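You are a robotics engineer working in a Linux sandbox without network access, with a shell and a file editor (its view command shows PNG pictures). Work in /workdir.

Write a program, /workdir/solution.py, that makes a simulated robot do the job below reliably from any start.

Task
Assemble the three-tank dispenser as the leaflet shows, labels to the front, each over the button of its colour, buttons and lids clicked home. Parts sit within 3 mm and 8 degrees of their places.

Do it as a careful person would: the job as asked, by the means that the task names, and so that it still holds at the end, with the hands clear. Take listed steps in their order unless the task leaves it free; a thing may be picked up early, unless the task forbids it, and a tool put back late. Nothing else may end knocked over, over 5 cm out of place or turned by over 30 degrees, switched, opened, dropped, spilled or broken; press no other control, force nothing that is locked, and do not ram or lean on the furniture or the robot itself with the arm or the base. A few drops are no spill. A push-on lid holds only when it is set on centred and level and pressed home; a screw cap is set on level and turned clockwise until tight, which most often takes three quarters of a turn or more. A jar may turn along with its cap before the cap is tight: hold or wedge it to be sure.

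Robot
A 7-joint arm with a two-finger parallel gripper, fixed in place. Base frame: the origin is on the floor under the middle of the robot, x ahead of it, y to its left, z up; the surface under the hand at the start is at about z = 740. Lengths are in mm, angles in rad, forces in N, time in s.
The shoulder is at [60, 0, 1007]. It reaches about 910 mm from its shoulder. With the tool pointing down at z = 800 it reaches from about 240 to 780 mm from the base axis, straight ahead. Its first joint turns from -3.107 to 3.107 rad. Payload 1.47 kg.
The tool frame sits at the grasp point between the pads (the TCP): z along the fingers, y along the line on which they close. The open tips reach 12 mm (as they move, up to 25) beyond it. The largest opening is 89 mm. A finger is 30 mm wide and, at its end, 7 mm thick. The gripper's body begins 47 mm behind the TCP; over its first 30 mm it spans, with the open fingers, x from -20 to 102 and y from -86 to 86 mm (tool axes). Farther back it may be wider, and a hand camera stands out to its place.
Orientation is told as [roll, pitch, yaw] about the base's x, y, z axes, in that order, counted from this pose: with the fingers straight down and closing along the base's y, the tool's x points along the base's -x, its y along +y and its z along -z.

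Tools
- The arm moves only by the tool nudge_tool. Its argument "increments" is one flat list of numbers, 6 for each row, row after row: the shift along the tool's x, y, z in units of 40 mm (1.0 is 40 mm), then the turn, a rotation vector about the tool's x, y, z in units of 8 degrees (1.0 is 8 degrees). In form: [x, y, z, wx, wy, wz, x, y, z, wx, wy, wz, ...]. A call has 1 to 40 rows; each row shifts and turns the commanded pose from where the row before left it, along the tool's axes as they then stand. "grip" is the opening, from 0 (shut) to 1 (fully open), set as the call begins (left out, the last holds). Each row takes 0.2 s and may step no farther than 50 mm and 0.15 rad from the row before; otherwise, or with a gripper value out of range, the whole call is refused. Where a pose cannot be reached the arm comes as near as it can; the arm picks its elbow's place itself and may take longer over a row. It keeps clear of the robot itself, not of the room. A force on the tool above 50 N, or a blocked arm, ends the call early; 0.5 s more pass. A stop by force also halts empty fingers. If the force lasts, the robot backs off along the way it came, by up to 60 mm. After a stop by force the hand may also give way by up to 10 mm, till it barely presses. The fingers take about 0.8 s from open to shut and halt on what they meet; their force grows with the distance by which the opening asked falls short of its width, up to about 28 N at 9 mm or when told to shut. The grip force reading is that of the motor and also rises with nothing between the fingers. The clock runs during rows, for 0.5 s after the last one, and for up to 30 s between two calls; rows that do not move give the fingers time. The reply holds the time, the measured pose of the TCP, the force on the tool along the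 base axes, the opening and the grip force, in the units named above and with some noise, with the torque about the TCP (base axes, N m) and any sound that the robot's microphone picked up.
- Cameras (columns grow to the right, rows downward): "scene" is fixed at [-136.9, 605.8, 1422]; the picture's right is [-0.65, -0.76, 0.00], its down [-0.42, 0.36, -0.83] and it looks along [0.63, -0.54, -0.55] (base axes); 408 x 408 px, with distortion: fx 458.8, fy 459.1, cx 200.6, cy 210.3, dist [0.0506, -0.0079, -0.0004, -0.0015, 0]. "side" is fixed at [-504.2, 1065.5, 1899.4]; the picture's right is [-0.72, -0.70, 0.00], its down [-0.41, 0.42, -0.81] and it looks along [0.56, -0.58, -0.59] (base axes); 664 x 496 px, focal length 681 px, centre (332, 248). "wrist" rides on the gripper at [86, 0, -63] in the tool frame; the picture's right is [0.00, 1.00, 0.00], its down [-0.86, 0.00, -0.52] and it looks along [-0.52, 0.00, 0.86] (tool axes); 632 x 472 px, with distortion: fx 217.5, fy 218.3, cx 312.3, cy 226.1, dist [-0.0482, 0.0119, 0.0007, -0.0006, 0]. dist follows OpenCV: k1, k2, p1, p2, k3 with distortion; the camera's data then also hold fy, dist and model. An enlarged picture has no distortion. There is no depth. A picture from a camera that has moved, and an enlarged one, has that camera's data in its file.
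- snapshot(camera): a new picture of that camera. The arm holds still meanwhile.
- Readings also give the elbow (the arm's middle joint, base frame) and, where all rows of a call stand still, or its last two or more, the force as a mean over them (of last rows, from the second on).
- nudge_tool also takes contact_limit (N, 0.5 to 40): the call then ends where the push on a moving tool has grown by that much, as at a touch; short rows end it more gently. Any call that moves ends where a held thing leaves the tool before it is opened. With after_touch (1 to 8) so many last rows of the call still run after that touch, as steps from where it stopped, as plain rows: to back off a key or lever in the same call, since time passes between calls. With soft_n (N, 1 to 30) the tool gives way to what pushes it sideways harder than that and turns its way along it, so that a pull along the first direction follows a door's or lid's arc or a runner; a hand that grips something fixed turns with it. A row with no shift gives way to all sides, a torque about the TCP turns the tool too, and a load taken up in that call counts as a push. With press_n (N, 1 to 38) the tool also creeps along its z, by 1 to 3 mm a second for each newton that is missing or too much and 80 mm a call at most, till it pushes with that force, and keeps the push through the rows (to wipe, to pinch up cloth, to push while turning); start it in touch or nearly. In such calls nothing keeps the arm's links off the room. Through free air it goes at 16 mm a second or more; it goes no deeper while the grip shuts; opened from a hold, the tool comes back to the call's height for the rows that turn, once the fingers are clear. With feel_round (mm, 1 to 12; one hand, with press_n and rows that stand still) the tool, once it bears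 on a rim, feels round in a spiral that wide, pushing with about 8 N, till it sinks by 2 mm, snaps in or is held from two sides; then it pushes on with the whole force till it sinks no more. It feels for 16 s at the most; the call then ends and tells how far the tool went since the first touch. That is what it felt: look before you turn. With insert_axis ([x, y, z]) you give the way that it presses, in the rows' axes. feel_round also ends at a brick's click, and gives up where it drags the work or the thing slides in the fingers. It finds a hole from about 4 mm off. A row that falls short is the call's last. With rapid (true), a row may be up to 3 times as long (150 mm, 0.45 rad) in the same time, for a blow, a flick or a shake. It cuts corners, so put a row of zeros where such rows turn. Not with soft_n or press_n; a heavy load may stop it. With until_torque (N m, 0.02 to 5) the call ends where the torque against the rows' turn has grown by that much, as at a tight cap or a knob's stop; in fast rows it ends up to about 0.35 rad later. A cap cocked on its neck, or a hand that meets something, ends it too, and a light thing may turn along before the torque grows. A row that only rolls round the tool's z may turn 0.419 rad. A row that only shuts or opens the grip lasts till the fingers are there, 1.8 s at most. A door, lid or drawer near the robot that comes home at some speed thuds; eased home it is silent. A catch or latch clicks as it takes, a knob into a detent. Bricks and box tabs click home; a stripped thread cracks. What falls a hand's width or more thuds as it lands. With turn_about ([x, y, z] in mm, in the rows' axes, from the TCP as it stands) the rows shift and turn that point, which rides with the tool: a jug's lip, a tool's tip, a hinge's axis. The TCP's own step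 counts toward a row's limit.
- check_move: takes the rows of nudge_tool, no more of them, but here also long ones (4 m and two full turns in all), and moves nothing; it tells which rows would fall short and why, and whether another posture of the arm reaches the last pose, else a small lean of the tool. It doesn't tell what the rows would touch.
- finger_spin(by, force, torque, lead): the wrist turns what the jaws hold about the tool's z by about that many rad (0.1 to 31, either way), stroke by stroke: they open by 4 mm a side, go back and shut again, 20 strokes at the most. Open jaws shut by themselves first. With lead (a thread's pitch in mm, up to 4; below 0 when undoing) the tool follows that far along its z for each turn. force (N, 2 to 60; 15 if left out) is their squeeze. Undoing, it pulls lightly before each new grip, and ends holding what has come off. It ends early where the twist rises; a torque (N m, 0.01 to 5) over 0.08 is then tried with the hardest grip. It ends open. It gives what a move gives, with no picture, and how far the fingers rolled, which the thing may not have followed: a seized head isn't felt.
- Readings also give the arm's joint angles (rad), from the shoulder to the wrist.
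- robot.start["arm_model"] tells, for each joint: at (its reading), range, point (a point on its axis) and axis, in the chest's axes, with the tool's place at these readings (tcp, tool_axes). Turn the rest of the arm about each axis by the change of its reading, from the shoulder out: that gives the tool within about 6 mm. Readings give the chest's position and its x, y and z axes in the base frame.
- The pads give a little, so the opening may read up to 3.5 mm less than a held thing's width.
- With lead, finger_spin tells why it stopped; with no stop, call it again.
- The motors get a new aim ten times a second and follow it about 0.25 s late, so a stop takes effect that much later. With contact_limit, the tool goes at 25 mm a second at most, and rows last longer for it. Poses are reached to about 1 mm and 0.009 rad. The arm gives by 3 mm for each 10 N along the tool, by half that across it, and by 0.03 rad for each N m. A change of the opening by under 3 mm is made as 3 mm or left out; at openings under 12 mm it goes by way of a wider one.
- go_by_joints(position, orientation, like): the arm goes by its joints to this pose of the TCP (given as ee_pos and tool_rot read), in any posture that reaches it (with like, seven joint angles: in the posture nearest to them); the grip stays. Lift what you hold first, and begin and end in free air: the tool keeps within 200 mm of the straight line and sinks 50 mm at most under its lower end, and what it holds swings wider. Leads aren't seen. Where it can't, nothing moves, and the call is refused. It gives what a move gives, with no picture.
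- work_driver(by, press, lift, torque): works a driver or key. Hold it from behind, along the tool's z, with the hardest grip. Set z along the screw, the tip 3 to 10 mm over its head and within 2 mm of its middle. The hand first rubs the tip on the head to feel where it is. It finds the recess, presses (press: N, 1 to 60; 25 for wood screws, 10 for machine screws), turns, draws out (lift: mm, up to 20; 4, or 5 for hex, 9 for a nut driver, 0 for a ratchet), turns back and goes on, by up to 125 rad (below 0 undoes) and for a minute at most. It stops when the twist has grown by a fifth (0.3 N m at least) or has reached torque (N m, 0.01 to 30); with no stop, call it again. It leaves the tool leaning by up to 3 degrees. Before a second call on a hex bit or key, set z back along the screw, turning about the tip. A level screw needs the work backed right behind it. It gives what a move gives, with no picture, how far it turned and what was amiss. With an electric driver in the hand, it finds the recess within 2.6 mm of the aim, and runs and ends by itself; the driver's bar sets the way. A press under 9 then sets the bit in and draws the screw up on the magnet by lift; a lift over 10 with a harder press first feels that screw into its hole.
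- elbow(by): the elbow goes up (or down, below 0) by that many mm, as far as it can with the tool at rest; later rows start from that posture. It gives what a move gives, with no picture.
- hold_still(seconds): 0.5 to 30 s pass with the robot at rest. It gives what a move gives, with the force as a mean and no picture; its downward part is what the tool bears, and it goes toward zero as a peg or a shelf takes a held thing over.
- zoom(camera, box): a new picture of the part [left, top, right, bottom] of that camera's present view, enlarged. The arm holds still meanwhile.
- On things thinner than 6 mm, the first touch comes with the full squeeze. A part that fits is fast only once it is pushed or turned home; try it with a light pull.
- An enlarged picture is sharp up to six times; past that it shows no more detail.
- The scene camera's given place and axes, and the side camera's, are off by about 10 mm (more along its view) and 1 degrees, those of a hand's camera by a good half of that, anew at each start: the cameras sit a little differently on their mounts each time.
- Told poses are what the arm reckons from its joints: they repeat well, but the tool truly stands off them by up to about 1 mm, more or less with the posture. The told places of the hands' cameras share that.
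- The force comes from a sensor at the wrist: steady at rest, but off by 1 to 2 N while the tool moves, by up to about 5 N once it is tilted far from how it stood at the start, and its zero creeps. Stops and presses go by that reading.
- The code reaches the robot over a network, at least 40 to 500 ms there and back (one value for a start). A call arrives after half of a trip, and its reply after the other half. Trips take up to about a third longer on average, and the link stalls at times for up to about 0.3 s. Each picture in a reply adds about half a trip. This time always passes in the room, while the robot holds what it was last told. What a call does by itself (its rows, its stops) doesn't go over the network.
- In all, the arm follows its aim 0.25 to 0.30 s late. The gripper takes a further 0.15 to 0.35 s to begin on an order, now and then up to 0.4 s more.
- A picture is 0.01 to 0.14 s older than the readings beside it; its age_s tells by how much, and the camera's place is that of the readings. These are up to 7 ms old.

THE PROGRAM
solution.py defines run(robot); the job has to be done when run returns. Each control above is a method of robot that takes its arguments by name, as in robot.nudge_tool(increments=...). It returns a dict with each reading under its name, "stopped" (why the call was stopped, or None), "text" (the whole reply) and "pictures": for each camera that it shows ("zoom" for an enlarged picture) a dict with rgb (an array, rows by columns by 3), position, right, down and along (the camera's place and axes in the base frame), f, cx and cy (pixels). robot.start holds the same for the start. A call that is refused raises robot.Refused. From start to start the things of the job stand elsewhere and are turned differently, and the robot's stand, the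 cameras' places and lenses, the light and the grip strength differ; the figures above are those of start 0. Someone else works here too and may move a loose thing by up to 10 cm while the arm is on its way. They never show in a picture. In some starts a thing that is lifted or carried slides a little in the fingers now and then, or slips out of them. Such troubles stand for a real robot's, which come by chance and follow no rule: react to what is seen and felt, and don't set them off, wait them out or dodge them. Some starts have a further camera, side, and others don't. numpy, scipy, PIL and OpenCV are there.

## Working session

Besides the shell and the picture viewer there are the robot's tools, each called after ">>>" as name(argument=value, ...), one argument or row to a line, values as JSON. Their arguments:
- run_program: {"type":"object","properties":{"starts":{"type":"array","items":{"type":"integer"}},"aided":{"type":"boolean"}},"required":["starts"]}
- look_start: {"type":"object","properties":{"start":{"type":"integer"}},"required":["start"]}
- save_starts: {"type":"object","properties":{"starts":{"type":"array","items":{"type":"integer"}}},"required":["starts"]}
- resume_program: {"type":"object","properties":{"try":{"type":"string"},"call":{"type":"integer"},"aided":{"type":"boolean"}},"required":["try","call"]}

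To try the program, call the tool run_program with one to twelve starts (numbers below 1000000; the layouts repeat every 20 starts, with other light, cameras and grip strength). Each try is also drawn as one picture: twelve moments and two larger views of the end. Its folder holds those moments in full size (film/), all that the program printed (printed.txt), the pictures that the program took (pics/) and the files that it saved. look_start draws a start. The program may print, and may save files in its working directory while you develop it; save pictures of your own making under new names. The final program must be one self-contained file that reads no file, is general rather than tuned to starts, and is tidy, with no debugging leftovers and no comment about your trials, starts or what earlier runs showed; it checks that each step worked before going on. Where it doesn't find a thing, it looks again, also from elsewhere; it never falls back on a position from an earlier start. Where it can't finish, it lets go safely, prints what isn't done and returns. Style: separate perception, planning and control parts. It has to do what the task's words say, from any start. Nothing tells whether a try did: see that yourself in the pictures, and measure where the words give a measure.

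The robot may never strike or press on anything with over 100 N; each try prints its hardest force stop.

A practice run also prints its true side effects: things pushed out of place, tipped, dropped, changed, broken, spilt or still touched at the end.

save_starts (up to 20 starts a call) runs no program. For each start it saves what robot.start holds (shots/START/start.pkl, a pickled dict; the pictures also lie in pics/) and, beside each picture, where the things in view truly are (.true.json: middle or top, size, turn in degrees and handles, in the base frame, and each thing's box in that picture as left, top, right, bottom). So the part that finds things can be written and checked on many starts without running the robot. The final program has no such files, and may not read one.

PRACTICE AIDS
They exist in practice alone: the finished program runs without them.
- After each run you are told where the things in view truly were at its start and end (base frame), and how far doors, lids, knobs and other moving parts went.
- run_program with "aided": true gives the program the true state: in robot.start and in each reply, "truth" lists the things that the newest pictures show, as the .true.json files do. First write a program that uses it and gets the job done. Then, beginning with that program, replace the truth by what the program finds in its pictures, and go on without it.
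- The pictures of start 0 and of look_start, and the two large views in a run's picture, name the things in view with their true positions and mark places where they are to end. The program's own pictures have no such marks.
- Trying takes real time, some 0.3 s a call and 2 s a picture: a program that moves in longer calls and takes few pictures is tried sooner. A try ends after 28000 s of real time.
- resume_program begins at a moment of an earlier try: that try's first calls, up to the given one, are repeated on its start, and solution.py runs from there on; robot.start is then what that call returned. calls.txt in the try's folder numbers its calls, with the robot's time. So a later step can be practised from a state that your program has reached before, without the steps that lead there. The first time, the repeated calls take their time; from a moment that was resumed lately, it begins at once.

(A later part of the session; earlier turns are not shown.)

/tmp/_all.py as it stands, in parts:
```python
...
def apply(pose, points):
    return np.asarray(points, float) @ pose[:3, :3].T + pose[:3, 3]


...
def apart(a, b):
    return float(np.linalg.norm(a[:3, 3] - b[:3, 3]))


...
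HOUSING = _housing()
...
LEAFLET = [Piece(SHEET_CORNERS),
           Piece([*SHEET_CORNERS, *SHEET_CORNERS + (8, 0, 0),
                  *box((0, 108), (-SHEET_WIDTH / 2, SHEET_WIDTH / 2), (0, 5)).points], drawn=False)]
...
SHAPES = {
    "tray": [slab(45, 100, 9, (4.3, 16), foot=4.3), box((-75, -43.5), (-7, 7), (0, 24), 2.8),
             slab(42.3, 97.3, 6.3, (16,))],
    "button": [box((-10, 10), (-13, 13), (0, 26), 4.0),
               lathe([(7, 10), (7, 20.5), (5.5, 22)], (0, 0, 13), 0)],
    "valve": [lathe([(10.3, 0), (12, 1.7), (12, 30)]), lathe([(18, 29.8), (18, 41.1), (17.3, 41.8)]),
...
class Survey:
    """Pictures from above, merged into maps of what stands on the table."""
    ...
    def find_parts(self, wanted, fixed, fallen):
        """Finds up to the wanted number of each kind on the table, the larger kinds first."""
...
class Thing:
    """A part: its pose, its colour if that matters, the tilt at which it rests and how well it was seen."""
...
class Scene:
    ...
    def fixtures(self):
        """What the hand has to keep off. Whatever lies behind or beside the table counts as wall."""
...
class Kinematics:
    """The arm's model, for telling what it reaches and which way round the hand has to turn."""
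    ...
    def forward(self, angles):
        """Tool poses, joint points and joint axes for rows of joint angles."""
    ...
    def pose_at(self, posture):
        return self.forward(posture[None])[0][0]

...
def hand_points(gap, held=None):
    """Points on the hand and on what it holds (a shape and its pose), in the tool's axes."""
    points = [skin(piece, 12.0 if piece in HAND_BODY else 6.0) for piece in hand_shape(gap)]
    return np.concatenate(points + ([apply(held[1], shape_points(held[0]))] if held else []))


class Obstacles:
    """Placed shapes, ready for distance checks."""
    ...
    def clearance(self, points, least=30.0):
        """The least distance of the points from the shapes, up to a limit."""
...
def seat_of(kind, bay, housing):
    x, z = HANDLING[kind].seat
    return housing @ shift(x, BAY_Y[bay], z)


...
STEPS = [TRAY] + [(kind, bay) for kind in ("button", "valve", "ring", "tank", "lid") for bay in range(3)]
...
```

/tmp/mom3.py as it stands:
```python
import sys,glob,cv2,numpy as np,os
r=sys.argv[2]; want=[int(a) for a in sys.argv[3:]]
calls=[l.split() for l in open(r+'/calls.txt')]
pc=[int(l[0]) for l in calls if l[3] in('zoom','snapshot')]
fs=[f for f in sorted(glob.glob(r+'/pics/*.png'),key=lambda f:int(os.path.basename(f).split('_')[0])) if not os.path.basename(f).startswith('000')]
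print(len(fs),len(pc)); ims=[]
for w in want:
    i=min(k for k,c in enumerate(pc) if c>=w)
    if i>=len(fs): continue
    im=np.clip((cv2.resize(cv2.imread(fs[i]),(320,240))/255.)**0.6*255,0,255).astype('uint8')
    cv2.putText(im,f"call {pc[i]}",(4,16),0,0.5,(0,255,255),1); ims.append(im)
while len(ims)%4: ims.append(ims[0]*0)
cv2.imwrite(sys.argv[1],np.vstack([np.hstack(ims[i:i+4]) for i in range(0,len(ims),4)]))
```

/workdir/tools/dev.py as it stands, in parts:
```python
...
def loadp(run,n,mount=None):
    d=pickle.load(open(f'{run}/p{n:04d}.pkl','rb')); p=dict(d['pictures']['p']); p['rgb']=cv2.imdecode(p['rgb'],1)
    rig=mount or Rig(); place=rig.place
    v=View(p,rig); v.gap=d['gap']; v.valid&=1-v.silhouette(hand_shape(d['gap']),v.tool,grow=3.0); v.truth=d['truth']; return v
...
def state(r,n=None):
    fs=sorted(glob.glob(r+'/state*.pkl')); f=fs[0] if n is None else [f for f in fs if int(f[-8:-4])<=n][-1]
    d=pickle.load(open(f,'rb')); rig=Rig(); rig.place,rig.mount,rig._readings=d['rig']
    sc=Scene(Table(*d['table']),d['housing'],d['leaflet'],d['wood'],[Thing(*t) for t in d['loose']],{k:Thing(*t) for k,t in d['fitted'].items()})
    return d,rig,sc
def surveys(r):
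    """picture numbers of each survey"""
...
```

View /workdir/runs/053_start66/film/04_1017s.png

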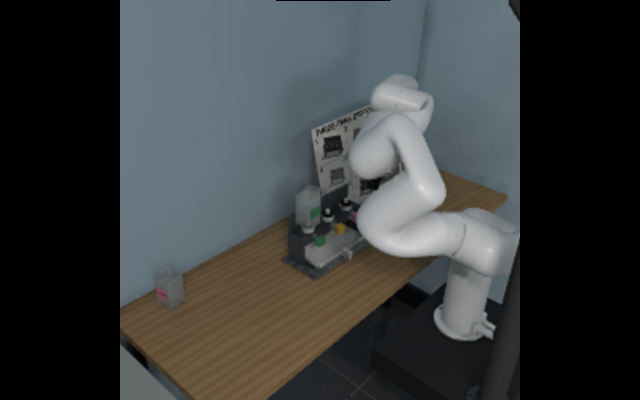

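```bash
cd /workdir; cp /tmp/final_v3.py solution.py; python3 tools/links.py runs/055_start66 | cut -c1-170; grep -A14 LEDGES runs/055_start66/log.txt | cut -c1-260 | head -20
```

```text
runs/055_start66
       #8 go_by po [-0.22 -0.    0.56  1.5   0.    1.64  1.2 ] -> [-0.22 -0.    0.56  1.5   0.    1.64  1.2 ] [ 144.  112. 1300.]
       #27 go_by p [ 0.9   0.   -0.55  1.84  0.    1.3  -0.87] -> [ 0.9   0.   -0.55  1.84  0.    1.3  -0.87] [ 132.   73. 1300.]
   VIEW over | on the way: link, hand, elbow z [  73.   32. 1138.] | at [ 189.  161. 1305.] [ 1.32 -0.2  -0.16  2.01 -0.58  1.15  1.36]
   VIEW over | on the way: link, hand, elbow z [ 189.  126. 1257.] | at [ 211.  126. 1257.] [ 1.17 -0.74 -0.31  2.42 -0.7   1.15  1.1 ]
   VIEW over | on the way: link, hand, elbow z [ 197.  110. 1170.] | at [ 197.  110. 1170.] [ 0.88 -1.13 -0.66  2.47 -0.85  1.2   0.53]
   VIEW over | on the way: link, hand, elbow z [ 197.  110. 1092.] | at [ 209.  129. 1092.] [ 0.62 -1.4  -0.83  2.31 -0.9   1.42 -0.  ]
   VIEW over | on the way: link, hand, elbow z [ 141.  115. 1092.] | at [ 141.  115. 1106.] [ 0.88 -1.31 -1.1   1.66 -1.    1.51 -0.42]
       #67 go_by p [ 2.15 -0.78 -1.33  1.8  -0.76  1.57  0.15] -> [ 0.45  0.   -0.11  1.85  0.    1.29 -0.42] [ 130.   57. 1224.]
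   VIEW over | on the way: link, hand, elbow z [ 107.   52. 1106.] | at [ 146.   79. 1303.] [ 0.02 -0.26 -0.3   2.13  0.1   0.74 -0.35]
   VIEW over | on the way: link, hand, elbow z [ 139.   75. 1302.] | at [ 144.   79. 1302.] [ 0.05 -0.32  0.    2.2  -0.05  0.72  0.09]
   VIEW over | on the way: link, hand, elbow z [ 144.   79. 1302.] | at [ 159.   90. 1304.] [ 0.11 -0.14  0.35  2.01 -0.26  0.8   0.62]
   LEDGES | on the way: link, hand, elbow z  | at [ 159.   90. 1304.] [ 0.11 -0.14  0.35  2.01 -0.26  0.8   0.62]
   VIEW close | on the way: link, hand, elbow z [ 102.   32. 1286.] | at [ 102.   32. 1286.] [ 0.34 -0.53 -0.07  2.52 -0.21  1.06 -2.06]
   VIEW close | on the way: link, hand, elbow z [ 102.   32. 1193.] | at [ 122.  105. 1193.] [ 0.35 -1.06 -0.36  2.91 -0.44  0.95 -2.82]
   VIEW close | on the way: link, hand, elbow z [  68.   28. 1193.] | at [  80.   28. 1284.] [ 1.97 -0.29 -1.83  1.78 -0.22  1.64 -2.94]
   VIEW close | on the way: link, hand, elbow z [  47.   -2. 1284.] | at [  97.   34. 1285.] [ 0.02 -0.53 -0.28  2.52  0.    1.04  2.22]
   AFTER | on the way: link, hand, elbow z  | at [  97.   34. 1285.] [ 0.02 -0.53 -0.28  2.52  0.    1.04  2.22]
   VIEW over | on the way: link, hand, elbow z [  70.   34. 1218.] | at [  70.   42. 1218.] [ 0.73 -0.76 -1.62  1.47 -0.32  1.3  -0.99]
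       #87 elbow b [ 1.27  0.01 -0.93  1.84  0.    1.3  -0.99] -> [ 1.76  0.48 -1.69  1.82  0.48  1.41 -1.36] [ 118.   33. 1270.]
       #88 go_by p [ 1.76  0.48 -1.69  1.82  0.48  1.41 -1.36] -> [ 0.56  0.   -0.22  1.85  0.    1.29 -1.  ] [  87.   20. 1270.]
   VIEW over | on the way: link, hand, elbow z [  70.   20. 1218.] | at [ 210.  174. 1246.] [-0.23 -0.76 -0.73  2.3  -0.07  1.1  -0.87]
   VIEW over | on the way: link, hand, elbow z [ 202.  116. 1246.] | at [ 202.  116. 1250.] [-0.13 -0.79 -0.1   2.52  0.05  0.87 -0.24]
   VIEW over | on the way: link, hand, elbow z [ 202.  116. 1236.] | at [ 213.  136. 1236.] [ 0.09 -0.83  0.65  2.38  0.15  1.03  0.63]
   VIEW over | on the way: link, hand, elbow z [ 119.   92. 1236.] | at [ 119.   92. 1287.] [-0.14 -0.35  1.32  1.86 -0.18  1.17  1.25]
       #99 elbow b [-0.5  -0.01  0.84  1.86  0.    1.29  1.24] -> [-1.36 -0.46  1.45  1.83  0.46  1.39  0.89] [ 131.   55. 1273.]
       #100 go_by  [-1.36 -0.46  1.45  1.83  0.46  1.39  0.89] -> [0.17 0.   0.17 1.85 0.   1.29 1.25] [ 130.   55. 1273.]
   VIEW over | on the way: link, hand, elbow z [ 119.   55. 1273.] | at [ 159.   90. 1304.] [ 0.22 -0.22  0.13  2.1  -0.23  0.76  0.48]
   VIEW over | on the way: link, hand, elbow z [ 134.   82. 1301.] | at [ 146.   82. 1301.] [ 0.15 -0.33 -0.21  2.21 -0.06  0.72 -0.03]
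   VIEW over | on the way: link, hand, elbow z [ 140.   75. 1301.] | at [ 147.   82. 1303.] [ 0.12 -0.2  -0.52  2.06  0.15  0.77 -0.49]
   LEDGES | on the way: link, hand, elbow z  | at [ 147.   82. 1303.] [ 0.12 -0.2  -0.52  2.06  0.15  0.77 -0.49]
   VIEW close | on the way: link, hand, elbow z [ 100.   34. 1283.] | at [ 100.   34. 1283.] [ 0.57 -0.55 -0.27  2.52 -0.33  1.09 -1.97]
   VIEW close | on the way: link, hand, elbow z [ 100.   34. 1176.] | at [ 121.  106. 1176.] [ 0.51 -1.12 -0.49  2.89 -0.6   1.02 -2.69]
   VIEW close | on the way: link, hand, elbow z [  57.   27. 1176.] | at [  80.   27. 1284.] [ 1.96 -0.29 -1.82  1.78 -0.22  1.63 -2.94]
   VIEW close | on the way: link, hand, elbow z [  48.   -2. 1284.] | at [ 102.   30. 1285.] [ 0.01 -0.54 -0.26  2.52  0.    1.03  2.22]
   AFTER | on the way: link, hand, elbow z  | at [ 102.   30. 1285.] [ 0.01 -0.54 -0.26  2.52  0.    1.03  2.22]
   VIEW over | on the way: link, hand, elbow z [ 102.   30. 1275.] | at [ 208.  180. 1275.] [ 0.63 -0.45 -1.4   1.86 -0.07  0.98 -0.79]
       #120 elbow  [ 1.    0.   -0.66  1.85  0.    1.3  -0.79] -> [ 1.78  0.43 -1.68  1.83  0.44  1.38 -1.13] [ 113.   22. 1276.]
       #121 go_by  [ 1.78  0.43 -1.68  1.83  0.44  1.38 -1.13] -> [ 0.49  0.   -0.15  1.84  0.    1.3  -0.8 ] [  92.   16. 1276.]
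   VIEW over | on the way: link, hand, elbow z [  92.   16. 1275.] | at [ 199.  123. 1277.] [-0.08 -0.58 -0.5   2.33  0.01  0.87 -0.56]
   VIEW over | on the way: link, hand, elbow z [ 198.  111. 1251.] | at [ 198.  111. 1251.] [-0.08 -0.79 -0.07  2.53  0.02  0.87 -0.14]
   VIEW over | on the way: link, hand, elbow z [ 198.  111. 1251.] | at [ 199.  113. 1257.] [ 0.   -0.74  0.36  2.46  0.08  0.87  0.3 ]
   VIEW over | on the way: link, hand, elbow z [ 199.  113. 1257.] | at [ 210.  157. 1287.] [-0.14 -0.44  0.86  2.12 -0.04  0.91  0.75]
   VIEW over | on the way: link, hand, elbow z [ 158.   89. 1287.] | at [ 158.   89. 1301.] [-0.37 -0.05  0.94  1.88 -0.34  0.85  0.76]
   VIEW over | on the way: link, hand, elbow z [ 142.   79. 1300.] | at [ 142.   91. 1300.] [-0.32 -0.33  0.47  2.18  0.09  0.72  0.11]
   VIEW over | on the way: link, hand, elbow z [ 138.   73. 1300.] | at [ 145.   79. 1302.] [-0.34 -0.3   0.14  2.18  0.21  0.74 -0.31]
   LEDGES | on the way: link, hand, elbow z  | at [ 145.   79. 1302.] [-0.34 -0.3   0.14  2.18  0.21  0.74 -0.31]
   VIEW close | on the way: link, hand, elbow z [ 102.   30. 1285.] | at [ 102.   30. 1285.] [ 0.08 -0.54  0.15  2.53 -0.07  1.03 -2.19]
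   VIEW close | on the way: link, hand, elbow z [ 102.   30. 1204.] | at [ 121.  104. 1204.] [ 0.21 -1.02 -0.23  2.92 -0.27  0.9  -2.95]
   VIEW close | on the way: link, hand, elbow z [  80.   28. 1204.] | at [  80.   28. 1284.] [ 1.96 -0.29 -1.83  1.78 -0.22  1.64 -2.94]
   VIEW close | on the way: link, hand, elbow z [  47.   -2. 1284.] | at [ 102.   30. 1284.] [ 0.02 -0.54 -0.27  2.52 -0.    1.03  2.23]
   AFTER | on the way: link, hand, elbow z  | at [ 102.   30. 1284.] [ 0.02 -0.54 -0.27  2.52 -0.    1.03  2.23]
   VIEW over | on the way: link, hand, elbow z [ 102.   30. 1275.] | at [ 210.  183. 1275.] [ 0.64 -0.45 -1.4   1.86 -0.07  0.98 -0.79]
       #149 elbow  [ 1.01  0.   -0.66  1.85 -0.    1.29 -0.79] -> [ 1.77  0.48 -1.7   1.82  0.49  1.4  -1.17] [ 109.   20. 1270.]
       #150 go_by  [ 1.77  0.48 -1.7   1.82  0.49  1.4  -1.17] -> [ 0.52  0.   -0.18  1.85 -0.    1.3  -0.79] [  86.   14. 1270.]
   VIEW over | on the way: link, hand, elbow z [  86.   14. 1270.] | at [ 198.  124. 1276.] [-0.05 -0.59 -0.52  2.33 -0.    0.87 -0.56]
   VIEW over | on the way: link, hand, elbow z [ 198.  115. 1249.] | at [ 201.  115. 1249.] [-0.04 -0.8  -0.09  2.53 -0.01  0.86 -0.11]
   VIEW over | on the way: link, hand, elbow z [ 199.  112. 1249.] | at [ 199.  112. 1259.] [ 0.04 -0.73  0.33  2.46  0.05  0.87  0.32]
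   VIEW over | on the way: link, hand, elbow z [ 199.  112. 1259.] | at [ 211.  154. 1289.] [-0.1  -0.42  0.82  2.12 -0.07  0.91  0.78]
LEDGES
#75 nudge incre=[-194.5, -66.8, 66.5, 25.0, -41.0, -134.9, 23] -> 137.2 [397.1, 60.2, 978.1] [-0.2, -10.1, -40.2] F [0.5, -0.1, 0.0] M [0.03, 0.06, -0.01] gap 88.9 0.0 J [0.34, -0.53, -0.07, 2.52, -0.21, 1.06, -2.06] 
VIEW close
#77 nudge incre=[22.9, -79.3, 14.3, -10.3, -10.0, -38.6, 8] -> 139.9 [344.0, -4.8, 957.4] [-0.1, -19.9, 0.0] F [0.3, -0.1, -0.4] M [0.02, 0.01, 0.0] gap 88.9 0.0 J [0.35, -1.06, -0.36, 2.91, -0.44, 0.95, -2.82] 
VIEW close
#79 nudge incre=[-118.7, -0.0, -41.3, -0.0, 40.0, -0.0, 9] -> 143.2 [476.9, -5.0, 1004.7] [-0.2, 20.0, -0.4] F [0.1, 0.2, 0.4] M [-0.02, -0.03, 0.02] gap 88.9 0.0 J [1.97, -0.29, -1.83, 1.78, -0.22, 1.64, -2.94] 
VIEW close
#81 nudge incre=[-52.5, -2.2, 88.1, -33.5, -26.0, 272.9, 40] -> 152.3 [408.5, -61.7, 911.3] [0.2, -5.9, 82.4] F [0.1, 0.4, 0.0] M [-0.05, -0.01, 0.0] gap 88.9 0.1 J [0.18, -0.34, -0.4, 2.52, -0.03, 0.94, 1.53] 
#82 nudge incre=[3.0, 5.7, -67.7, 5.9, -4.0, 42.2, 7] -> 154.5 [397.9, -69.9, 977.8] [0.3, -9.9, 39.8] F [0.3, 0.4, 0.1] M [-0.04, 0.03, 0.0] gap 88.9 0.0 J [0.02, -0.53, -0.28, 2.52, 0.0, 1.04, 2.22] 
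VIEW close
AFTER
#84 nudge incre=[405.0, 204.0, -83.9, 24.9, 41.0, -134.6, 24] -> 160.4 [261.7, -546.2, 1095.6] [-0.1, 30.8, 179.6] F [0.4, -0.2, -0.4] M [0.03, -0.01, 0.0] gap 88.9 0.1 J [0.73, -0.76, -1.62, 1.47, -0.32, 1.3, -0.99] 
VIEW over
#86 nudge incre=[477.1, -388.3, 176.1, 20.3, -31.0, -73.1, 31] -> 167.9 [510.8, 162.5, 1033.2] [-0.2, -0.2, -103.6] F [0.3, 0.4, 0.1] M [-0.05, 0.02, -0.01] gap 88.9 0.0 J [1.27, 0.01, -0.93, 1.84, 0.0, 1.3, -0.99] 
#87 elbow by=-30 -> 169.8 [511.4, 162.2, 1033.5] [-0.1, -0.1, -103.6] F [0.3, 0.4, 0.2] M [-0.03, 0.03, 0.0] gap 88.9 0.1 J [1.76, 0.48, -1.69, 1.82, 0.48, 1.41, -1.36] 
--
LEDGES
#108 nudge incre=[76.3, -191.2, 101.1, 25.0, -41.0, -134.9, 23] -> 216.7 [397.4, 59.5, 978.4] [-0.1, -9.9, -40.0] F [0.6, -0.1, 0.2] M [0.04, 0.07, 0.0] gap 88.9 0.1 J [0.57, -0.55, -0.27, 2.52, -0.33, 1.09, -1.97] 
VIEW close
#110 nudge incre=[22.9, -79.3, 14.3, -10.3, -10.0, -38.6, 8] -> 219.4 [344.1, -5.4, 957.3] [0.1, -19.9, -0.1] F [0.4, 0.1, -0.2] M [-0.01, 0.02, 0.0] gap 88.9 0.0 J [0.51, -1.12, -0.49, 2.89, -0.6, 1.02, -2.69] 
```

```bash
cd /workdir; cat > /tmp/sw.py <<'E'
exec(open('tools/dev.py').read())
import ast
rows=[]
for r in sorted(glob.glob('runs/02[2-9]*')+glob.glob('runs/03*')+glob.glob('runs/05[45]*')):
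    if not glob.glob(r+'/state*.pkl') or not os.path.exists(r+'/log.txt'): continue
    try: d,rig,sc=state(r); K=Kinematics(d['start'])
    except Exception: continue
    sc.fitted={k:Thing(k[0],seat_of(*k,sc.housing)) for k in STEPS}
    obst=Obstacles(sc.fixtures()[1:]); walls=Obstacles(sc.fixtures()[:1]); prev=None; pts=hand_points(88.8)
    for l in open(r+'/log.txt'):
        m=re.search(r' J (\[[^\]]*\])',l)
        if not m: continue
        q=np.array(ast.literal_eval(m.group(1)))
        if 'go_by' in l and prev is not None and abs(q[1])<0.05:
            T,J,_=K.forward(np.linspace(prev,q,21))
            low=np.array([apply(t,pts)[:,2].min() for t in T])
            rows.append((round(min(obst.clearance(apply(t,pts),200.) for t in T)),round(min(walls.clearance(apply(t,pts),200.) for t in T)),round(low[-1]-low.min()),round(np.linalg.norm(T[:,:2,3]-T[-1,:2,3],axis=1).max()),round(J[0,3,2]),r[5:],l[:6],prev.tolist(),q[3]))
        prev=q
rows.sort(); print(len(rows)); 
for x in rows[:25]: print(*x)
print('by dip'); 
for x in sorted(rows,key=lambda x:-x[2])[:10]: print(*x)
print('by wall'); 
for x in sorted(rows,key=lambda x:x[1])[:6]: print(*x)
print('by elbow'); 
for x in sorted(rows,key=lambda x:x[4])[:8]: print(*x)
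print(np.percentile([x[0] for x in rows],[5,10,25,50]))
for b in (1.85,1.7,1.6,1.5,1.4): print(b,K.pose_at(np.array([0,0,0,b,0,np.pi-b,0]))[:3,3])
E
python3 /tmp/sw.py
```

```text
598
-8 61 151 58 1196 029_start39 #447 g [0.84, 0.92, -1.86, 1.78, 0.87, 1.67, 0.76] 1.85
-8 62 142 60 1188 029_start39 #935 g [0.82, 0.96, -1.88, 1.77, 0.9, 1.7, 0.73] 1.86
-7 59 148 59 1188 029_start39 #990 g [0.81, 0.96, -1.88, 1.77, 0.91, 1.71, 0.72] 1.85
-6 62 146 59 1195 029_start39 #852 g [0.83, 0.93, -1.87, 1.77, 0.88, 1.68, 0.75] 1.85
-5 34 151 68 1175 029_start26 #422 g [1.57, 1.02, -1.91, 1.76, 0.95, 1.75, 0.62] 1.85
-5 37 147 65 1178 029_start26 #148 g [1.58, 1.01, -1.91, 1.77, 0.95, 1.75, 0.63] 1.85
-5 38 148 67 1175 029_start26 #204 g [1.58, 1.02, -1.91, 1.77, 0.95, 1.74, 0.62] 1.85
-5 64 142 56 1195 029_start39 #505 g [0.83, 0.93, -1.87, 1.78, 0.88, 1.68, 0.75] 1.85
-5 64 143 53 1196 029_start39 #718 g [0.84, 0.92, -1.86, 1.78, 0.87, 1.67, 0.76] 1.85
-4 34 157 67 1177 029_start26 #366 g [1.58, 1.01, -1.9, 1.77, 0.94, 1.74, 0.63] 1.84
-4 35 153 67 1175 029_start26 #311 g [1.58, 1.02, -1.91, 1.77, 0.95, 1.74, 0.63] 1.85
-4 39 144 64 1178 029_start26 #256 g [1.58, 1.01, -1.91, 1.77, 0.95, 1.75, 0.62] 1.85
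-2 65 140 52 1201 029_start39 #658 g [0.84, 0.9, -1.86, 1.78, 0.86, 1.66, 0.77] 1.84
-2 111 74 12 1276 028_start20 #34 go [1.43, 0.43, -1.67, 1.83, 0.44, 1.38, -1.21] 1.85
0 -3 138 48 1208 029_start31 #2098  [1.64, 0.86, -1.83, 1.78, 0.82, 1.62, -1.98] 1.85
2 71 129 54 1196 029_start39 #559 g [0.83, 0.92, -1.86, 1.78, 0.87, 1.67, 0.75] 1.85
4 73 126 47 1200 029_start39 #230 g [0.84, 0.9, -1.85, 1.78, 0.86, 1.66, 0.78] 1.85
14 87 77 12 1270 055_start66 #150 g [1.77, 0.48, -1.7, 1.82, 0.49, 1.4, -1.17] 1.85
16 91 75 11 1276 055_start66 #121 g [1.78, 0.43, -1.68, 1.83, 0.44, 1.38, -1.13] 1.84
18 71 65 12 1279 022_start6 #338 g [-1.09, 0.4, 1.67, 1.83, -0.41, 1.37, 0.94] 1.85
18 77 65 15 1275 054_start26 #28 go [-1.09, 0.44, 1.69, 1.83, -0.45, 1.39, 1.25] 1.85
19 80 75 13 1271 029_start26 #28 go [-1.08, 0.47, 1.69, 1.82, -0.47, 1.4, 1.33] 1.85
20 89 77 14 1270 055_start66 #88 go [1.76, 0.48, -1.69, 1.82, 0.48, 1.41, -1.36] 1.85
21 110 77 13 1275 029_start39 #607 g [1.02, 0.44, -1.7, 1.84, 0.44, 1.38, -1.94] 1.85
22 89 107 31 1241 025_start19 #392 g [0.93, 0.68, -1.77, 1.81, 0.67, 1.51, 1.09] 1.85
by dip
-4 34 157 67 1177 029_start26 #366 g [1.58, 1.01, -1.9, 1.77, 0.94, 1.74, 0.63] 1.84
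-4 35 153 67 1175 029_start26 #311 g [1.58, 1.02, -1.91, 1.77, 0.95, 1.74, 0.63] 1.85
-8 61 151 58 1196 029_start39 #447 g [0.84, 0.92, -1.86, 1.78, 0.87, 1.67, 0.76] 1.85
-5 34 151 68 1175 029_start26 #422 g [1.57, 1.02, -1.91, 1.76, 0.95, 1.75, 0.62] 1.85
-7 59 148 59 1188 029_start39 #990 g [0.81, 0.96, -1.88, 1.77, 0.91, 1.71, 0.72] 1.85
-5 38 148 67 1175 029_start26 #204 g [1.58, 1.02, -1.91, 1.77, 0.95, 1.74, 0.62] 1.85
-5 37 147 65 1178 029_start26 #148 g [1.58, 1.01, -1.91, 1.77, 0.95, 1.75, 0.63] 1.85
-6 62 146 59 1195 029_start39 #852 g [0.83, 0.93, -1.87, 1.77, 0.88, 1.68, 0.75] 1.85
-4 39 144 64 1178 029_start26 #256 g [1.58, 1.01, -1.91, 1.77, 0.95, 1.75, 0.62] 1.85
-5 64 143 53 1196 029_start39 #718 g [0.84, 0.92, -1.86, 1.78, 0.87, 1.67, 0.76] 1.85
by wall
0 -3 138 48 1208 029_start31 #2098  [1.64, 0.86, -1.83, 1.78, 0.82, 1.62, -1.98] 1.85
55 33 0 234 1194 029_start23 #780 g [2.99, -0.81, -1.97, 1.07, 2.41, -1.66, -3.02] 1.85
-5 34 151 68 1175 029_start26 #422 g [1.57, 1.02, -1.91, 1.76, 0.95, 1.75, 0.62] 1.85
-4 34 157 67 1177 029_start26 #366 g [1.58, 1.01, -1.9, 1.77, 0.94, 1.74, 0.63] 1.84
-4 35 153 67 1175 029_start26 #311 g [1.58, 1.02, -1.91, 1.77, 0.95, 1.74, 0.63] 1.85
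52 36 80 13 1268 029_start31 #681 g [1.77, 0.49, -1.69, 1.82, 0.49, 1.4, -1.24] 1.85
by elbow
70 144 0 87 1135 030_start20 #160 g [-1.66, -1.2, 1.12, 1.74, 1.11, 1.92, -1.22] 1.85
105 154 2 74 1157 026_start30 #239 g [2.3, -1.1, -1.19, 1.76, -1.02, 1.82, 0.14] 1.85
94 104 0 70 1167 029_start28 #207 g [-1.57, -1.06, 1.2, 1.77, 0.99, 1.78, -1.88] 1.85
-5 34 151 68 1175 029_start26 #422 g [1.57, 1.02, -1.91, 1.76, 0.95, 1.75, 0.62] 1.85
-5 38 148 67 1175 029_start26 #204 g [1.58, 1.02, -1.91, 1.77, 0.95, 1.74, 0.62] 1.85
-4 35 153 67 1175 029_start26 #311 g [1.58, 1.02, -1.91, 1.77, 0.95, 1.74, 0.63] 1.85
-4 34 157 67 1177 029_start26 #366 g [1.58, 1.01, -1.9, 1.77, 0.94, 1.74, 0.63] 1.84
-5 37 147 65 1178 029_start26 #148 g [1.58, 1.01, -1.91, 1.77, 0.95, 1.75, 0.63] 1.85
[26.85 52.   65.   70.  ]
1.85 [ 539.23   -0.31 1033.36]
1.7 [ 538.27   -0.31 1085.97]
1.6 [ 533.27   -0.31 1120.71]
1.5 [ 524.81   -0.31 1154.78]
1.4 [ 513.01   -0.31 1187.83]
```

```bash
cd /workdir; python3 - <<'E'
c=[l.split() for l in open('runs/053_start66/calls.txt')]
t=[float(x[1]) for x in c]; k=[x[3][0] for x in c]
s=''.join(k)
import re
# runs of calls that are not part of a survey: print those between surveys
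out=[];i=0
line=''
for i in range(525,len(c)):
    line+=f'{k[i]}{t[i]-t[i-1]:.1f} ' if k[i] in 'nge' else k[i]+' '
    if i%60==0: line+=f'\n[{c[i][0]}] '
txt=re.sub(r'(c n[\d.]+ z z )+','<OVER> ',line)
print(txt)
E
```

```text
z c n5.2 n1.2 n1.6 <OVER> c n3.8 g2.9 <OVER> 
[541] <OVER> c n6.3 e1.0 c n2.2 e1.1 c n3.6 e1.6 g2.9 <OVER> c n5.4 z c n2.4 z c n3.1 z c n8.8 n2.2 z c n3.6 g3.2 <OVER> c n6.9 e1.1 c n2.2 g1.8 
[601] <OVER> c n4.8 e1.1 c n2.2 e2.0 g2.9 <OVER> c n5.4 z c n2.5 z c n2.8 z c n8.9 n2.2 z c n3.8 g3.3 <OVER> c n5.8 e2.2 g2.8 c 
[661] n4.4 z z <OVER> c n5.4 z c n2.4 z c n3.0 z c n8.9 n2.3 z c n3.8 g3.3 c n7.0 z c n8.8 n2.0 z c n8.9 z c n6.2 z c n2.6 n1.8 n1.2 
[721] s n1.2 z n1.4 <OVER> c n3.6 e2.0 g2.8 <OVER> c n5.4 z c n2.4 z c n2.6 z c n8.8 n2.2 z <OVER> c n6.8 e1.9 
[781] g3.0 <OVER> c n4.4 e1.9 g2.9 <OVER> c n5.4 z c n2.5 z c n3.0 z c n8.8 n2.2 z c n3.8 g3.8 <OVER> c n5.9 g1.5 <OVER> 
[841] <OVER> c n5.4 z c n2.4 z c n3.1 z c n8.8 n2.2 z c n3.8 g3.3 c n6.6 z c n8.9 n2.0 z c n8.8 z c n6.2 z c n2.5 n1.3 s n1.2 z n1.2 
[901] n2.7 z n1.3 n1.8 n1.2 n1.4 <OVER> c n6.3 g1.4 <OVER> c n3.7 e2.0 g2.9 <OVER> c n5.4 z c n2.4 z c n3.1 z c n8.8 n2.2 z c n3.9 
[961] g3.2 <OVER> c n6.8 e2.0 c n2.2 g2.9 <OVER> c n4.3 e2.0 g2.8 <OVER> c n5.4 z c n2.4 z c n2.9 z c n8.8 n2.2 z c n3.8 g3.2 c 
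[1021] n5.8 z z c n5.8 e1.2 c n2.2 g1.6 <OVER> c n5.4 z c n2.4 z c n3.0 z c n8.8 n2.2 z c n3.7 g3.3 c n6.8 z c n8.8 n2.0 z 
[1081] c n8.8 z c n6.1 z c n5.2 n1.8 n1.2 s n1.2 z n1.4 <OVER> c n3.7 e1.2 c n2.4 e1.8 g2.9 <OVER> c n5.4 z c n2.5 z c 
[1141] n2.6 z c n8.8 n2.2 z <OVER> c n6.9 e1.1 c n2.2 e1.1 c n3.5 e1.6 g3.0 <OVER> c n4.5 e1.9 g2.9 <OVER> c n5.4 z c n2.4 z c n3.0 
[1201] z c n8.8 n2.2 z c n3.8 g3.3 <OVER> c n5.9 e2.0 g2.9 <OVER> c n5.4 z c n2.4 z c n3.0 z c n8.8 n2.2 z c n3.8 g3.2 
[1261] c n6.6 z c n9.6 n1.9 z c n9.6 z c n6.2 z c n7.5 n1.2 s n1.2 z n1.4 <OVER> c n3.6 e1.1 c n2.4 e1.9 g2.8 <OVER> c 
[1321] n5.4 z c n2.4 z c n2.8 z c n8.8 n2.2 z c n3.9 g3.1 <OVER> c n7.6 e1.9 g3.6 <OVER> c n5.2 e1.9 g2.9 <OVER> c n5.4 z c n2.4 
[1381] z c n3.0 z c n8.7 n2.2 z c n3.8 g3.9 <OVER> c n5.8 e1.8 g2.9 <OVER> c n5.4 z c n2.4 z c n3.0 z c n8.8 n2.2 z 
[1441] c n3.8 g3.2 c n6.6 z c n8.8 n2.0 z c n8.8 z c n6.2 z c n2.6 n1.2 s n1.2 z n1.2 n2.7 z n1.4 n1.4 <OVER> c n3.7 e2.0 g2.9 <OVER> c 
[1501] n2.7 z z c n5.4 z c n2.6 z c n3.2 z c n8.8 n2.2 z c n3.8 g3.2 <OVER> c n7.2 e1.1 c n2.3 e1.1 c n3.4 e2.0 g2.9 <OVER> c n4.5 e1.9 g3.0 <OVER> c n2.7 z 
[1561] z <OVER> c n5.5 z c n2.4 z c n3.0 z c n8.8 n2.2 z c n3.8 g3.7 <OVER> c n5.8 e1.8 g2.9 <OVER> c n5.4 z 
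[1621] c n2.4 z c n3.0 z c n8.8 n2.2 z c n3.7 g3.2 c n6.8 z c n8.9 n2.0 z c n8.8 z c n6.3 z c n2.6 n1.2 s n1.1 z n1.2 n2.6 z n1.4 n1.4 <OVER> c n3.8 e2.1 
[1681] g2.8 <OVER> c n5.5 z c n2.4 z c n3.0 z c n8.8 n2.2 z c n3.9 g3.2 <OVER> c n6.8 e1.1 c n2.4 e1.9 g2.9 <OVER> c n5.1 e2.0 g2.9 
[1741] <OVER> c n5.6 z c n2.4 z c n3.8 z c n8.8 n2.3 z c n3.8 g3.7 <OVER> c n5.8 g1.6 <OVER> c 
[1801] n2.6 z z c n5.4 z c n2.4 z c n3.0 z c n8.7 n2.2 z c n3.8 g3.5 c n6.6 z c n8.8 n2.0 z c n8.8 z c n6.2 z c n5.2 n1.2 s n1.1 z n1.5 <OVER> c 
[1861] n4.3 e2.0 g2.9 <OVER> c n5.4 z c n2.4 z c n3.0 z c n9.0 n2.2 z c n4.0 g4.3 <OVER> c n6.8 e1.1 c n2.2 e2.0 g2.9 <OVER> c n5.2 
[1921] e1.9 g2.9 <OVER> c n5.3 z c n2.4 z c n2.9 z c n8.8 n2.2 z c n3.9 g3.9 <OVER> c n5.8 e2.1 g3.1 <OVER> c n2.8 
[1981] z z <OVER> c n5.6 z c n2.4 z c n3.0 z c n8.8 n2.2 z c n3.8 g3.6 c n6.8 z c n8.9 n2.1 z c n8.8 z c n6.1 z c n8.8 n1.2 s n1.1 z n1.2 n2.6 z n2.2 z c n8.8 n7.2 z n1.4 n1.2 n1.7 n2.6 n1.4 n1.4 n1.4 n1.4 n1.4 c 
[2041] n4.1 z n2.0 c n8.6 n1.2 s n4.1 z n1.2 n2.6 n1.0 z n1.9 z c n8.8 n2.7 z n1.3 n1.2 n1.3 n1.0 n0.9 n2.3 n1.4 n1.4 n1.4 n1.4 n1.4 n1.4 n1.4 n1.4 n1.4 c n1.9 z c n8.9 n3.3 n1.4 n1.2 s n3.3 z n1.2 n2.6 z n1.9 z c n6.8 z n1.3 n1.2 n1.2 n2.4 n1.4 n1.6 n1.4 
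[2101] n1.4 n1.4 n1.4 n1.4 c n1.8 z c n2.3 z c n2.6 z c n2.4 z c n2.4 z c n5.4 n1.6 n1.2 s n1.1 z n1.4 <OVER> c n3.7 e2.0 g2.8 <OVER> c 
[2161] n2.7 z z c n5.4 z c n2.4 z c n2.9 z c n8.8 n2.2 z c n3.8 g3.5 <OVER> c n7.0 e2.1 g2.9 <OVER> c n5.2 e1.9 g2.9 <OVER> c 
[2221] n5.0 n1.2 s n3.2 z n1.2 n2.7 z n2.4 z c n5.6 z n1.4 c n5.2 z n1.9 n1.2 n1.4 n1.7 <OVER> c n6.5 e1.7 g3.0 <OVER> c n3.2 n1.5 
[2281] n1.1 s n3.1 z n1.2 n2.6 z n2.3 z c n4.3 z n1.3 n3.6 n1.4 n2.1 <OVER> c n6.4 g2.8 <OVER> c n3.4 n1.2 n1.2 s n1.6 z n1.3 n2.6 
[2341] z n2.1 z c n6.8 n1.2 n1.6 n1.7 c n5.8 z c n2.0 z c n8.8 n1.8 z n1.4 <OVER> c n4.4 e1.9 g2.9 <OVER> c n7.2 e2.1 g2.8 <OVER> c 
[2401] n5.4 z c n2.5 z c n3.0 z c n8.8 n2.2 z <OVER> c n7.1 e2.2 g2.9 <OVER> c n4.4 e2.1 g3.0 <OVER> c n5.4 z c n2.3 z c n2.9 
[2461] z c n8.8 n2.2 z <OVER> c n6.4 g1.6 <OVER> c n5.4 z c n2.4 z c n3.0 z c n8.8 n2.2 z c n3.7 n1.4 n1.2 s n3.3 z 
[2521] n1.3 n2.6 z n1.9 z c n8.8 n1.0 z n1.4 n1.2 n1.2 n1.0 n1.0 n1.0 n2.2 n1.4 n1.0 n1.0 z n1.5 n1.2 n1.2 n2.2 n1.4 n1.0 n1.0 z n1.3 n1.2 n1.2 n2.2 n1.0 n1.1 z n1.3 n1.2 n1.2 n2.2 n1.4 n1.0 n1.0 n1.2 c n8.8 n6.0 z n1.3 n4.1 n1.4 n2.0 <OVER> c 
[2581] n3.4 z z <OVER> c n6.4 g2.8 <OVER> c n5.4 z c n2.3 z c n3.0 z c n8.8 n2.2 z c n3.8 g3.3 c n7.6 n1.5 n1.2 s n3.2 z n1.3 n2.6 z n1.6 z c n5.4 z n1.6 n1.2 n1.2 
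[2641] n1.1 n2.2 n1.0 n1.0 z n1.3 n1.2 n1.2 n1.0 n2.1 n1.0 n1.0 z n1.3 n1.2 n1.2 n2.2 n1.0 n1.0 z n1.3 n1.2 n1.2 n2.2 n1.4 n1.0 n1.0 n1.2 c n5.0 z n1.3 n4.2 n1.4 n2.0 <OVER> c n6.4 e2.1 g2.9 c 
[2701] n3.8 z z <OVER> c n5.4 z c n2.4 z c n3.0 z c n8.8 n2.2 z c n3.8 g4.2 c n5.2 n1.2 n1.2 s n3.2 z n1.3 n2.6 z n1.8 z c n6.8 z n1.3 n1.2 n1.2 n1.0 n2.2 n1.0 n1.0 z n1.2 n1.3 n1.1 n1.0 n1.0 n2.2 n1.0 n1.0 z n1.3 
[2761] n1.2 n1.2 n1.0 n2.2 n1.4 n1.0 n1.0 z n1.3 n1.2 n1.2 n1.0 n0.9 n2.3 n1.0 n0.9 n1.3 c n5.2 z n1.2 n4.0 n1.7 n2.0 <OVER> c n6.4 e1.3 g3.0 <OVER> 
[2821] c n5.4 z c n2.4 z c n3.0 z c n8.8 n2.2 z c n3.8 g3.7 c n6.8 n1.3 n1.2 s n3.3 z n1.3 n2.6 z n1.8 z c n5.4 z n1.3 n1.2 n1.2 n1.0 n1.0 n1.0 n2.2 n1.1 n1.1 z n1.3 n1.2 n1.3 n0.9 n1.1 n2.1 n1.4 n1.0 n1.1 z n1.3 n1.2 n1.2 n2.2 n1.0 n1.0 z n1.3 n1.1 
[2881] n1.2 n2.2 n1.0 n1.0 n1.2 c n5.0 z n1.3 n3.9 n1.5 n2.0 <OVER> c n7.0 e1.1 c n2.4 g1.7 <OVER> c n6.1 z c n2.4 z c n2.6 z c 
[2941] n8.8 n2.2 z c n5.1 n1.5 n1.2 s n3.3 z n1.2 n2.7 z n1.9 z c n8.8 n1.2 z n1.3 n1.2 n1.2 n2.2 n1.0 n1.0 z n1.3 n1.2 n1.2 n1.1 n2.2 n1.4 n1.0 n1.0 z n1.3 n1.2 n1.2 n1.1 n2.2 n1.4 n1.0 n1.0 z n1.3 n1.2 n1.2 n1.0 n1.0 n1.2 n2.2 n1.0 n1.0 n1.2 c n4.9 z n1.3 n4.1 n1.4 
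[3001] n2.7 <OVER> c n6.5 e1.1 c n2.2 g1.6 <OVER> c n5.5 z c n3.1 z c n2.7 z c n8.8 n2.2 z c n6.8 n1.2 n1.2 s n3.3 z n1.2 
[3061] n2.7 n1.0 z n1.8 z c n6.8 z n1.4 n1.2 n1.2 n2.2 n1.0 n1.0 z n1.4 n1.2 n1.2 n1.0 n2.2 n1.0 n1.2 z n1.4 n1.2 n1.2 n1.0 n1.0 n1.0 n2.2 n1.0 n1.0 z n1.3 n1.3 n1.1 n1.0 n1.1 n2.2 n1.0 n1.0 n1.1 c n5.0 z n1.3 n3.9 n1.4 n2.2 <OVER> c n3.4 z 
[3121] z <OVER> c n7.1 e1.1 c n2.2 e2.0 g2.9 <OVER> c n6.1 z c n2.4 z c n3.0 z c n8.8 n2.2 z c n3.8 g3.3 c n4.0 n1.2 n1.2 s n3.3 z n1.3 n2.6 z n1.9 z c n5.4 z n1.3 
[3181] n1.2 n1.2 n1.0 n1.0 n2.2 n1.1 n1.0 z n1.3 n1.3 n1.2 n1.0 n1.0 n1.0 n2.2 n1.3 n1.0 n1.0 z n1.3 n1.2 n1.3 n1.1 n2.2 n1.0 n1.0 z n1.4 n1.2 n1.2 n2.2 n1.4 n1.0 n1.0 n1.2 c n5.0 z n1.3 n4.2 n1.4 n2.0 c n3.8 z n1.4 
```

```bash
cd /workdir; python3 /tmp/mom3.py view/m66c.png runs/053_start66 2224 2226 2229 2231 2234 2237 2282 2284 2287 2289 2292 2336 2338 2341 2343 2351; awk 'NR>=2330 && NR<=2360' runs/053_start66/calls.txt | awk '{printf "%s %s %s; ",$1,$2,substr($4,1,5)}'
```

```text
1017 1017
2330 4622.9 nudge; 2331 4623.2 zoom; 2332 4623.6 zoom; 2333 4633.3 check; 2334 4636.7 nudge; 2335 4637.9 nudge; 2336 4639.1 nudge; 2337 4639.4 snaps; 2338 4641.0 nudge; 2339 4641.2 zoom; 2340 4642.5 nudge; 2341 4645.1 nudge; 2342 4645.4 zoom; 2343 4647.5 nudge; 2344 4647.8 zoom; 2345 4649.2 check; 2346 4656.0 nudge; 2347 4657.2 nudge; 2348 4658.8 nudge; 2349 4660.5 nudge; 2350 4661.6 check; 2351 4667.4 nudge; 2352 4667.7 zoom; 2353 4668.2 check; 2354 4670.2 nudge; 2355 4670.5 zoom; 2356 4671.0 check; 2357 4679.8 nudge; 2358 4681.6 nudge; 2359 4681.9 zoom; 2360 4683.3 nudge; 
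```

View /workdir/view/m66c.png

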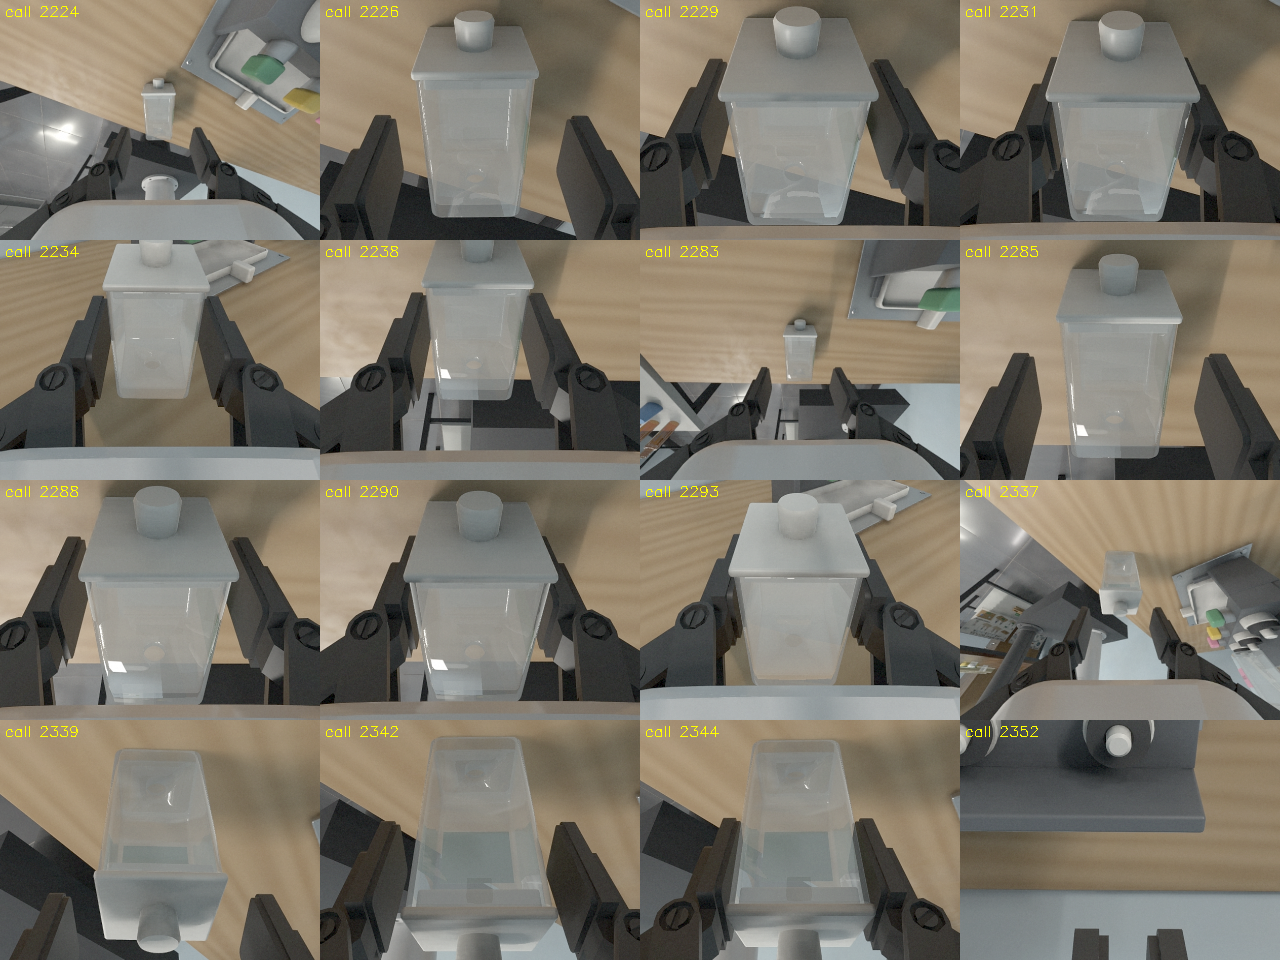

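```bash
cd /workdir; python3 - <<'E'
import glob,ast,collections,numpy as np
M=collections.defaultdict(list)
for f in glob.glob('runs/02[2-9]*/log.txt')+glob.glob('runs/03*/log.txt'):
    for l in open(f):
        if l.startswith('SURVEY'):
            for t in ast.literal_eval(l[7:]): M[t[0],bool(t[1])].append(t[-1])
for k in sorted(M): print(k,len(M[k]),np.percentile(M[k],[0,1,5,25,50,75,100]).round(2))
E
ls runs/055_start66/*.pkl | wc -l; ls runs/0[23]*/p0010.pkl runs/0[23]*/p0011.pkl 2>/dev/null | cut -d/ -f2 | sort -u | tr '\n' ' '
cat > /tmp/ph.py <<'E'
exec(open('tools/dev.py').read())
import time
for r in sys.argv[1:]:
    d,rig,sc=state(r); V=[loadp(r,k,rig) for k in surveys(r)[0]]
    S=Survey(V,sc.table); fixed=[(LEAFLET,sc.leaflet),(HOUSING,sc.housing)]
    true=[t for t in sc.loose]
    for extra in ('tank','lid','valve'):
        want={k:(1 if k=='tray' else 3)+2*(k==extra) for k in SHAPES}
        t0=time.time(); found=S.find_parts(want,fixed,True); out=[]
        for t in found:
            near=min(true,key=lambda o:apart(o.pose,t.ground)); dist=apart(near.pose,t.ground)
            if near.kind!=t.kind or dist>8 or t.tilt: out.append(f'{t.kind}{t.tilt}:{t.match:.2f} on {near.kind} {dist:.0f}')
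        print(r[5:],extra,len(found),out,'tanks',[round(float(t.match),2) for t in found if t.kind=='tank'],round(time.time()-t0),flush=True)
E
timeout 550 python3 /tmp/ph.py runs/055_start66 runs/030_start21 runs/029_start31
```

```text
('button', False) 310 [0.5  0.67 0.78 0.86 0.9  0.92 0.97]
('button', True) 4 [0.66 0.67 0.69 0.81 0.86 0.89 0.94]
('lid', False) 595 [0.51 0.59 0.7  0.77 0.8  0.84 0.92]
('ring', False) 495 [0.45 0.66 0.74 0.81 0.84 0.86 0.93]
('ring', True) 10 [0.45 0.45 0.45 0.47 0.48 0.63 0.69]
('tank', False) 506 [0.6  0.67 0.7  0.75 0.79 0.81 0.88]
('tank', True) 47 [0.65 0.65 0.7  0.79 0.8  0.82 0.89]
('tray', False) 106 [0.47 0.48 0.5  0.62 0.68 0.73 0.83]
('valve', False) 389 [0.64 0.68 0.73 0.76 0.78 0.81 0.87]
('valve', True) 3 [0.83 0.83 0.83 0.83 0.83 0.86 0.89]
23
020_start7 021_start7 022_start1 025_start19 028_start26 029_start26 030_start26 036_start42 055_start66 tank 16 ['tank180:0.78 on tank 1'] tanks [0.8, 0.78, 0.72] 23
055_start66 lid 16 ['tank180:0.78 on tank 1'] tanks [0.8, 0.78, 0.72] 22
055_start66 valve 16 ['tank180:0.78 on tank 1'] tanks [0.8, 0.78, 0.72] 22
030_start21 tank 16 [] tanks [0.77, 0.77, 0.75] 22
030_start21 lid 16 [] tanks [0.77, 0.77, 0.75] 20
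030_start21 valve 16 [] tanks [0.77, 0.77, 0.75] 20
029_start31 tank 16 [] tanks [0.8, 0.8, 0.74] 23
029_start31 lid 16 [] tanks [0.8, 0.8, 0.74] 22
029_start31 valve 16 [] tanks [0.8, 0.8, 0.74] 22
```

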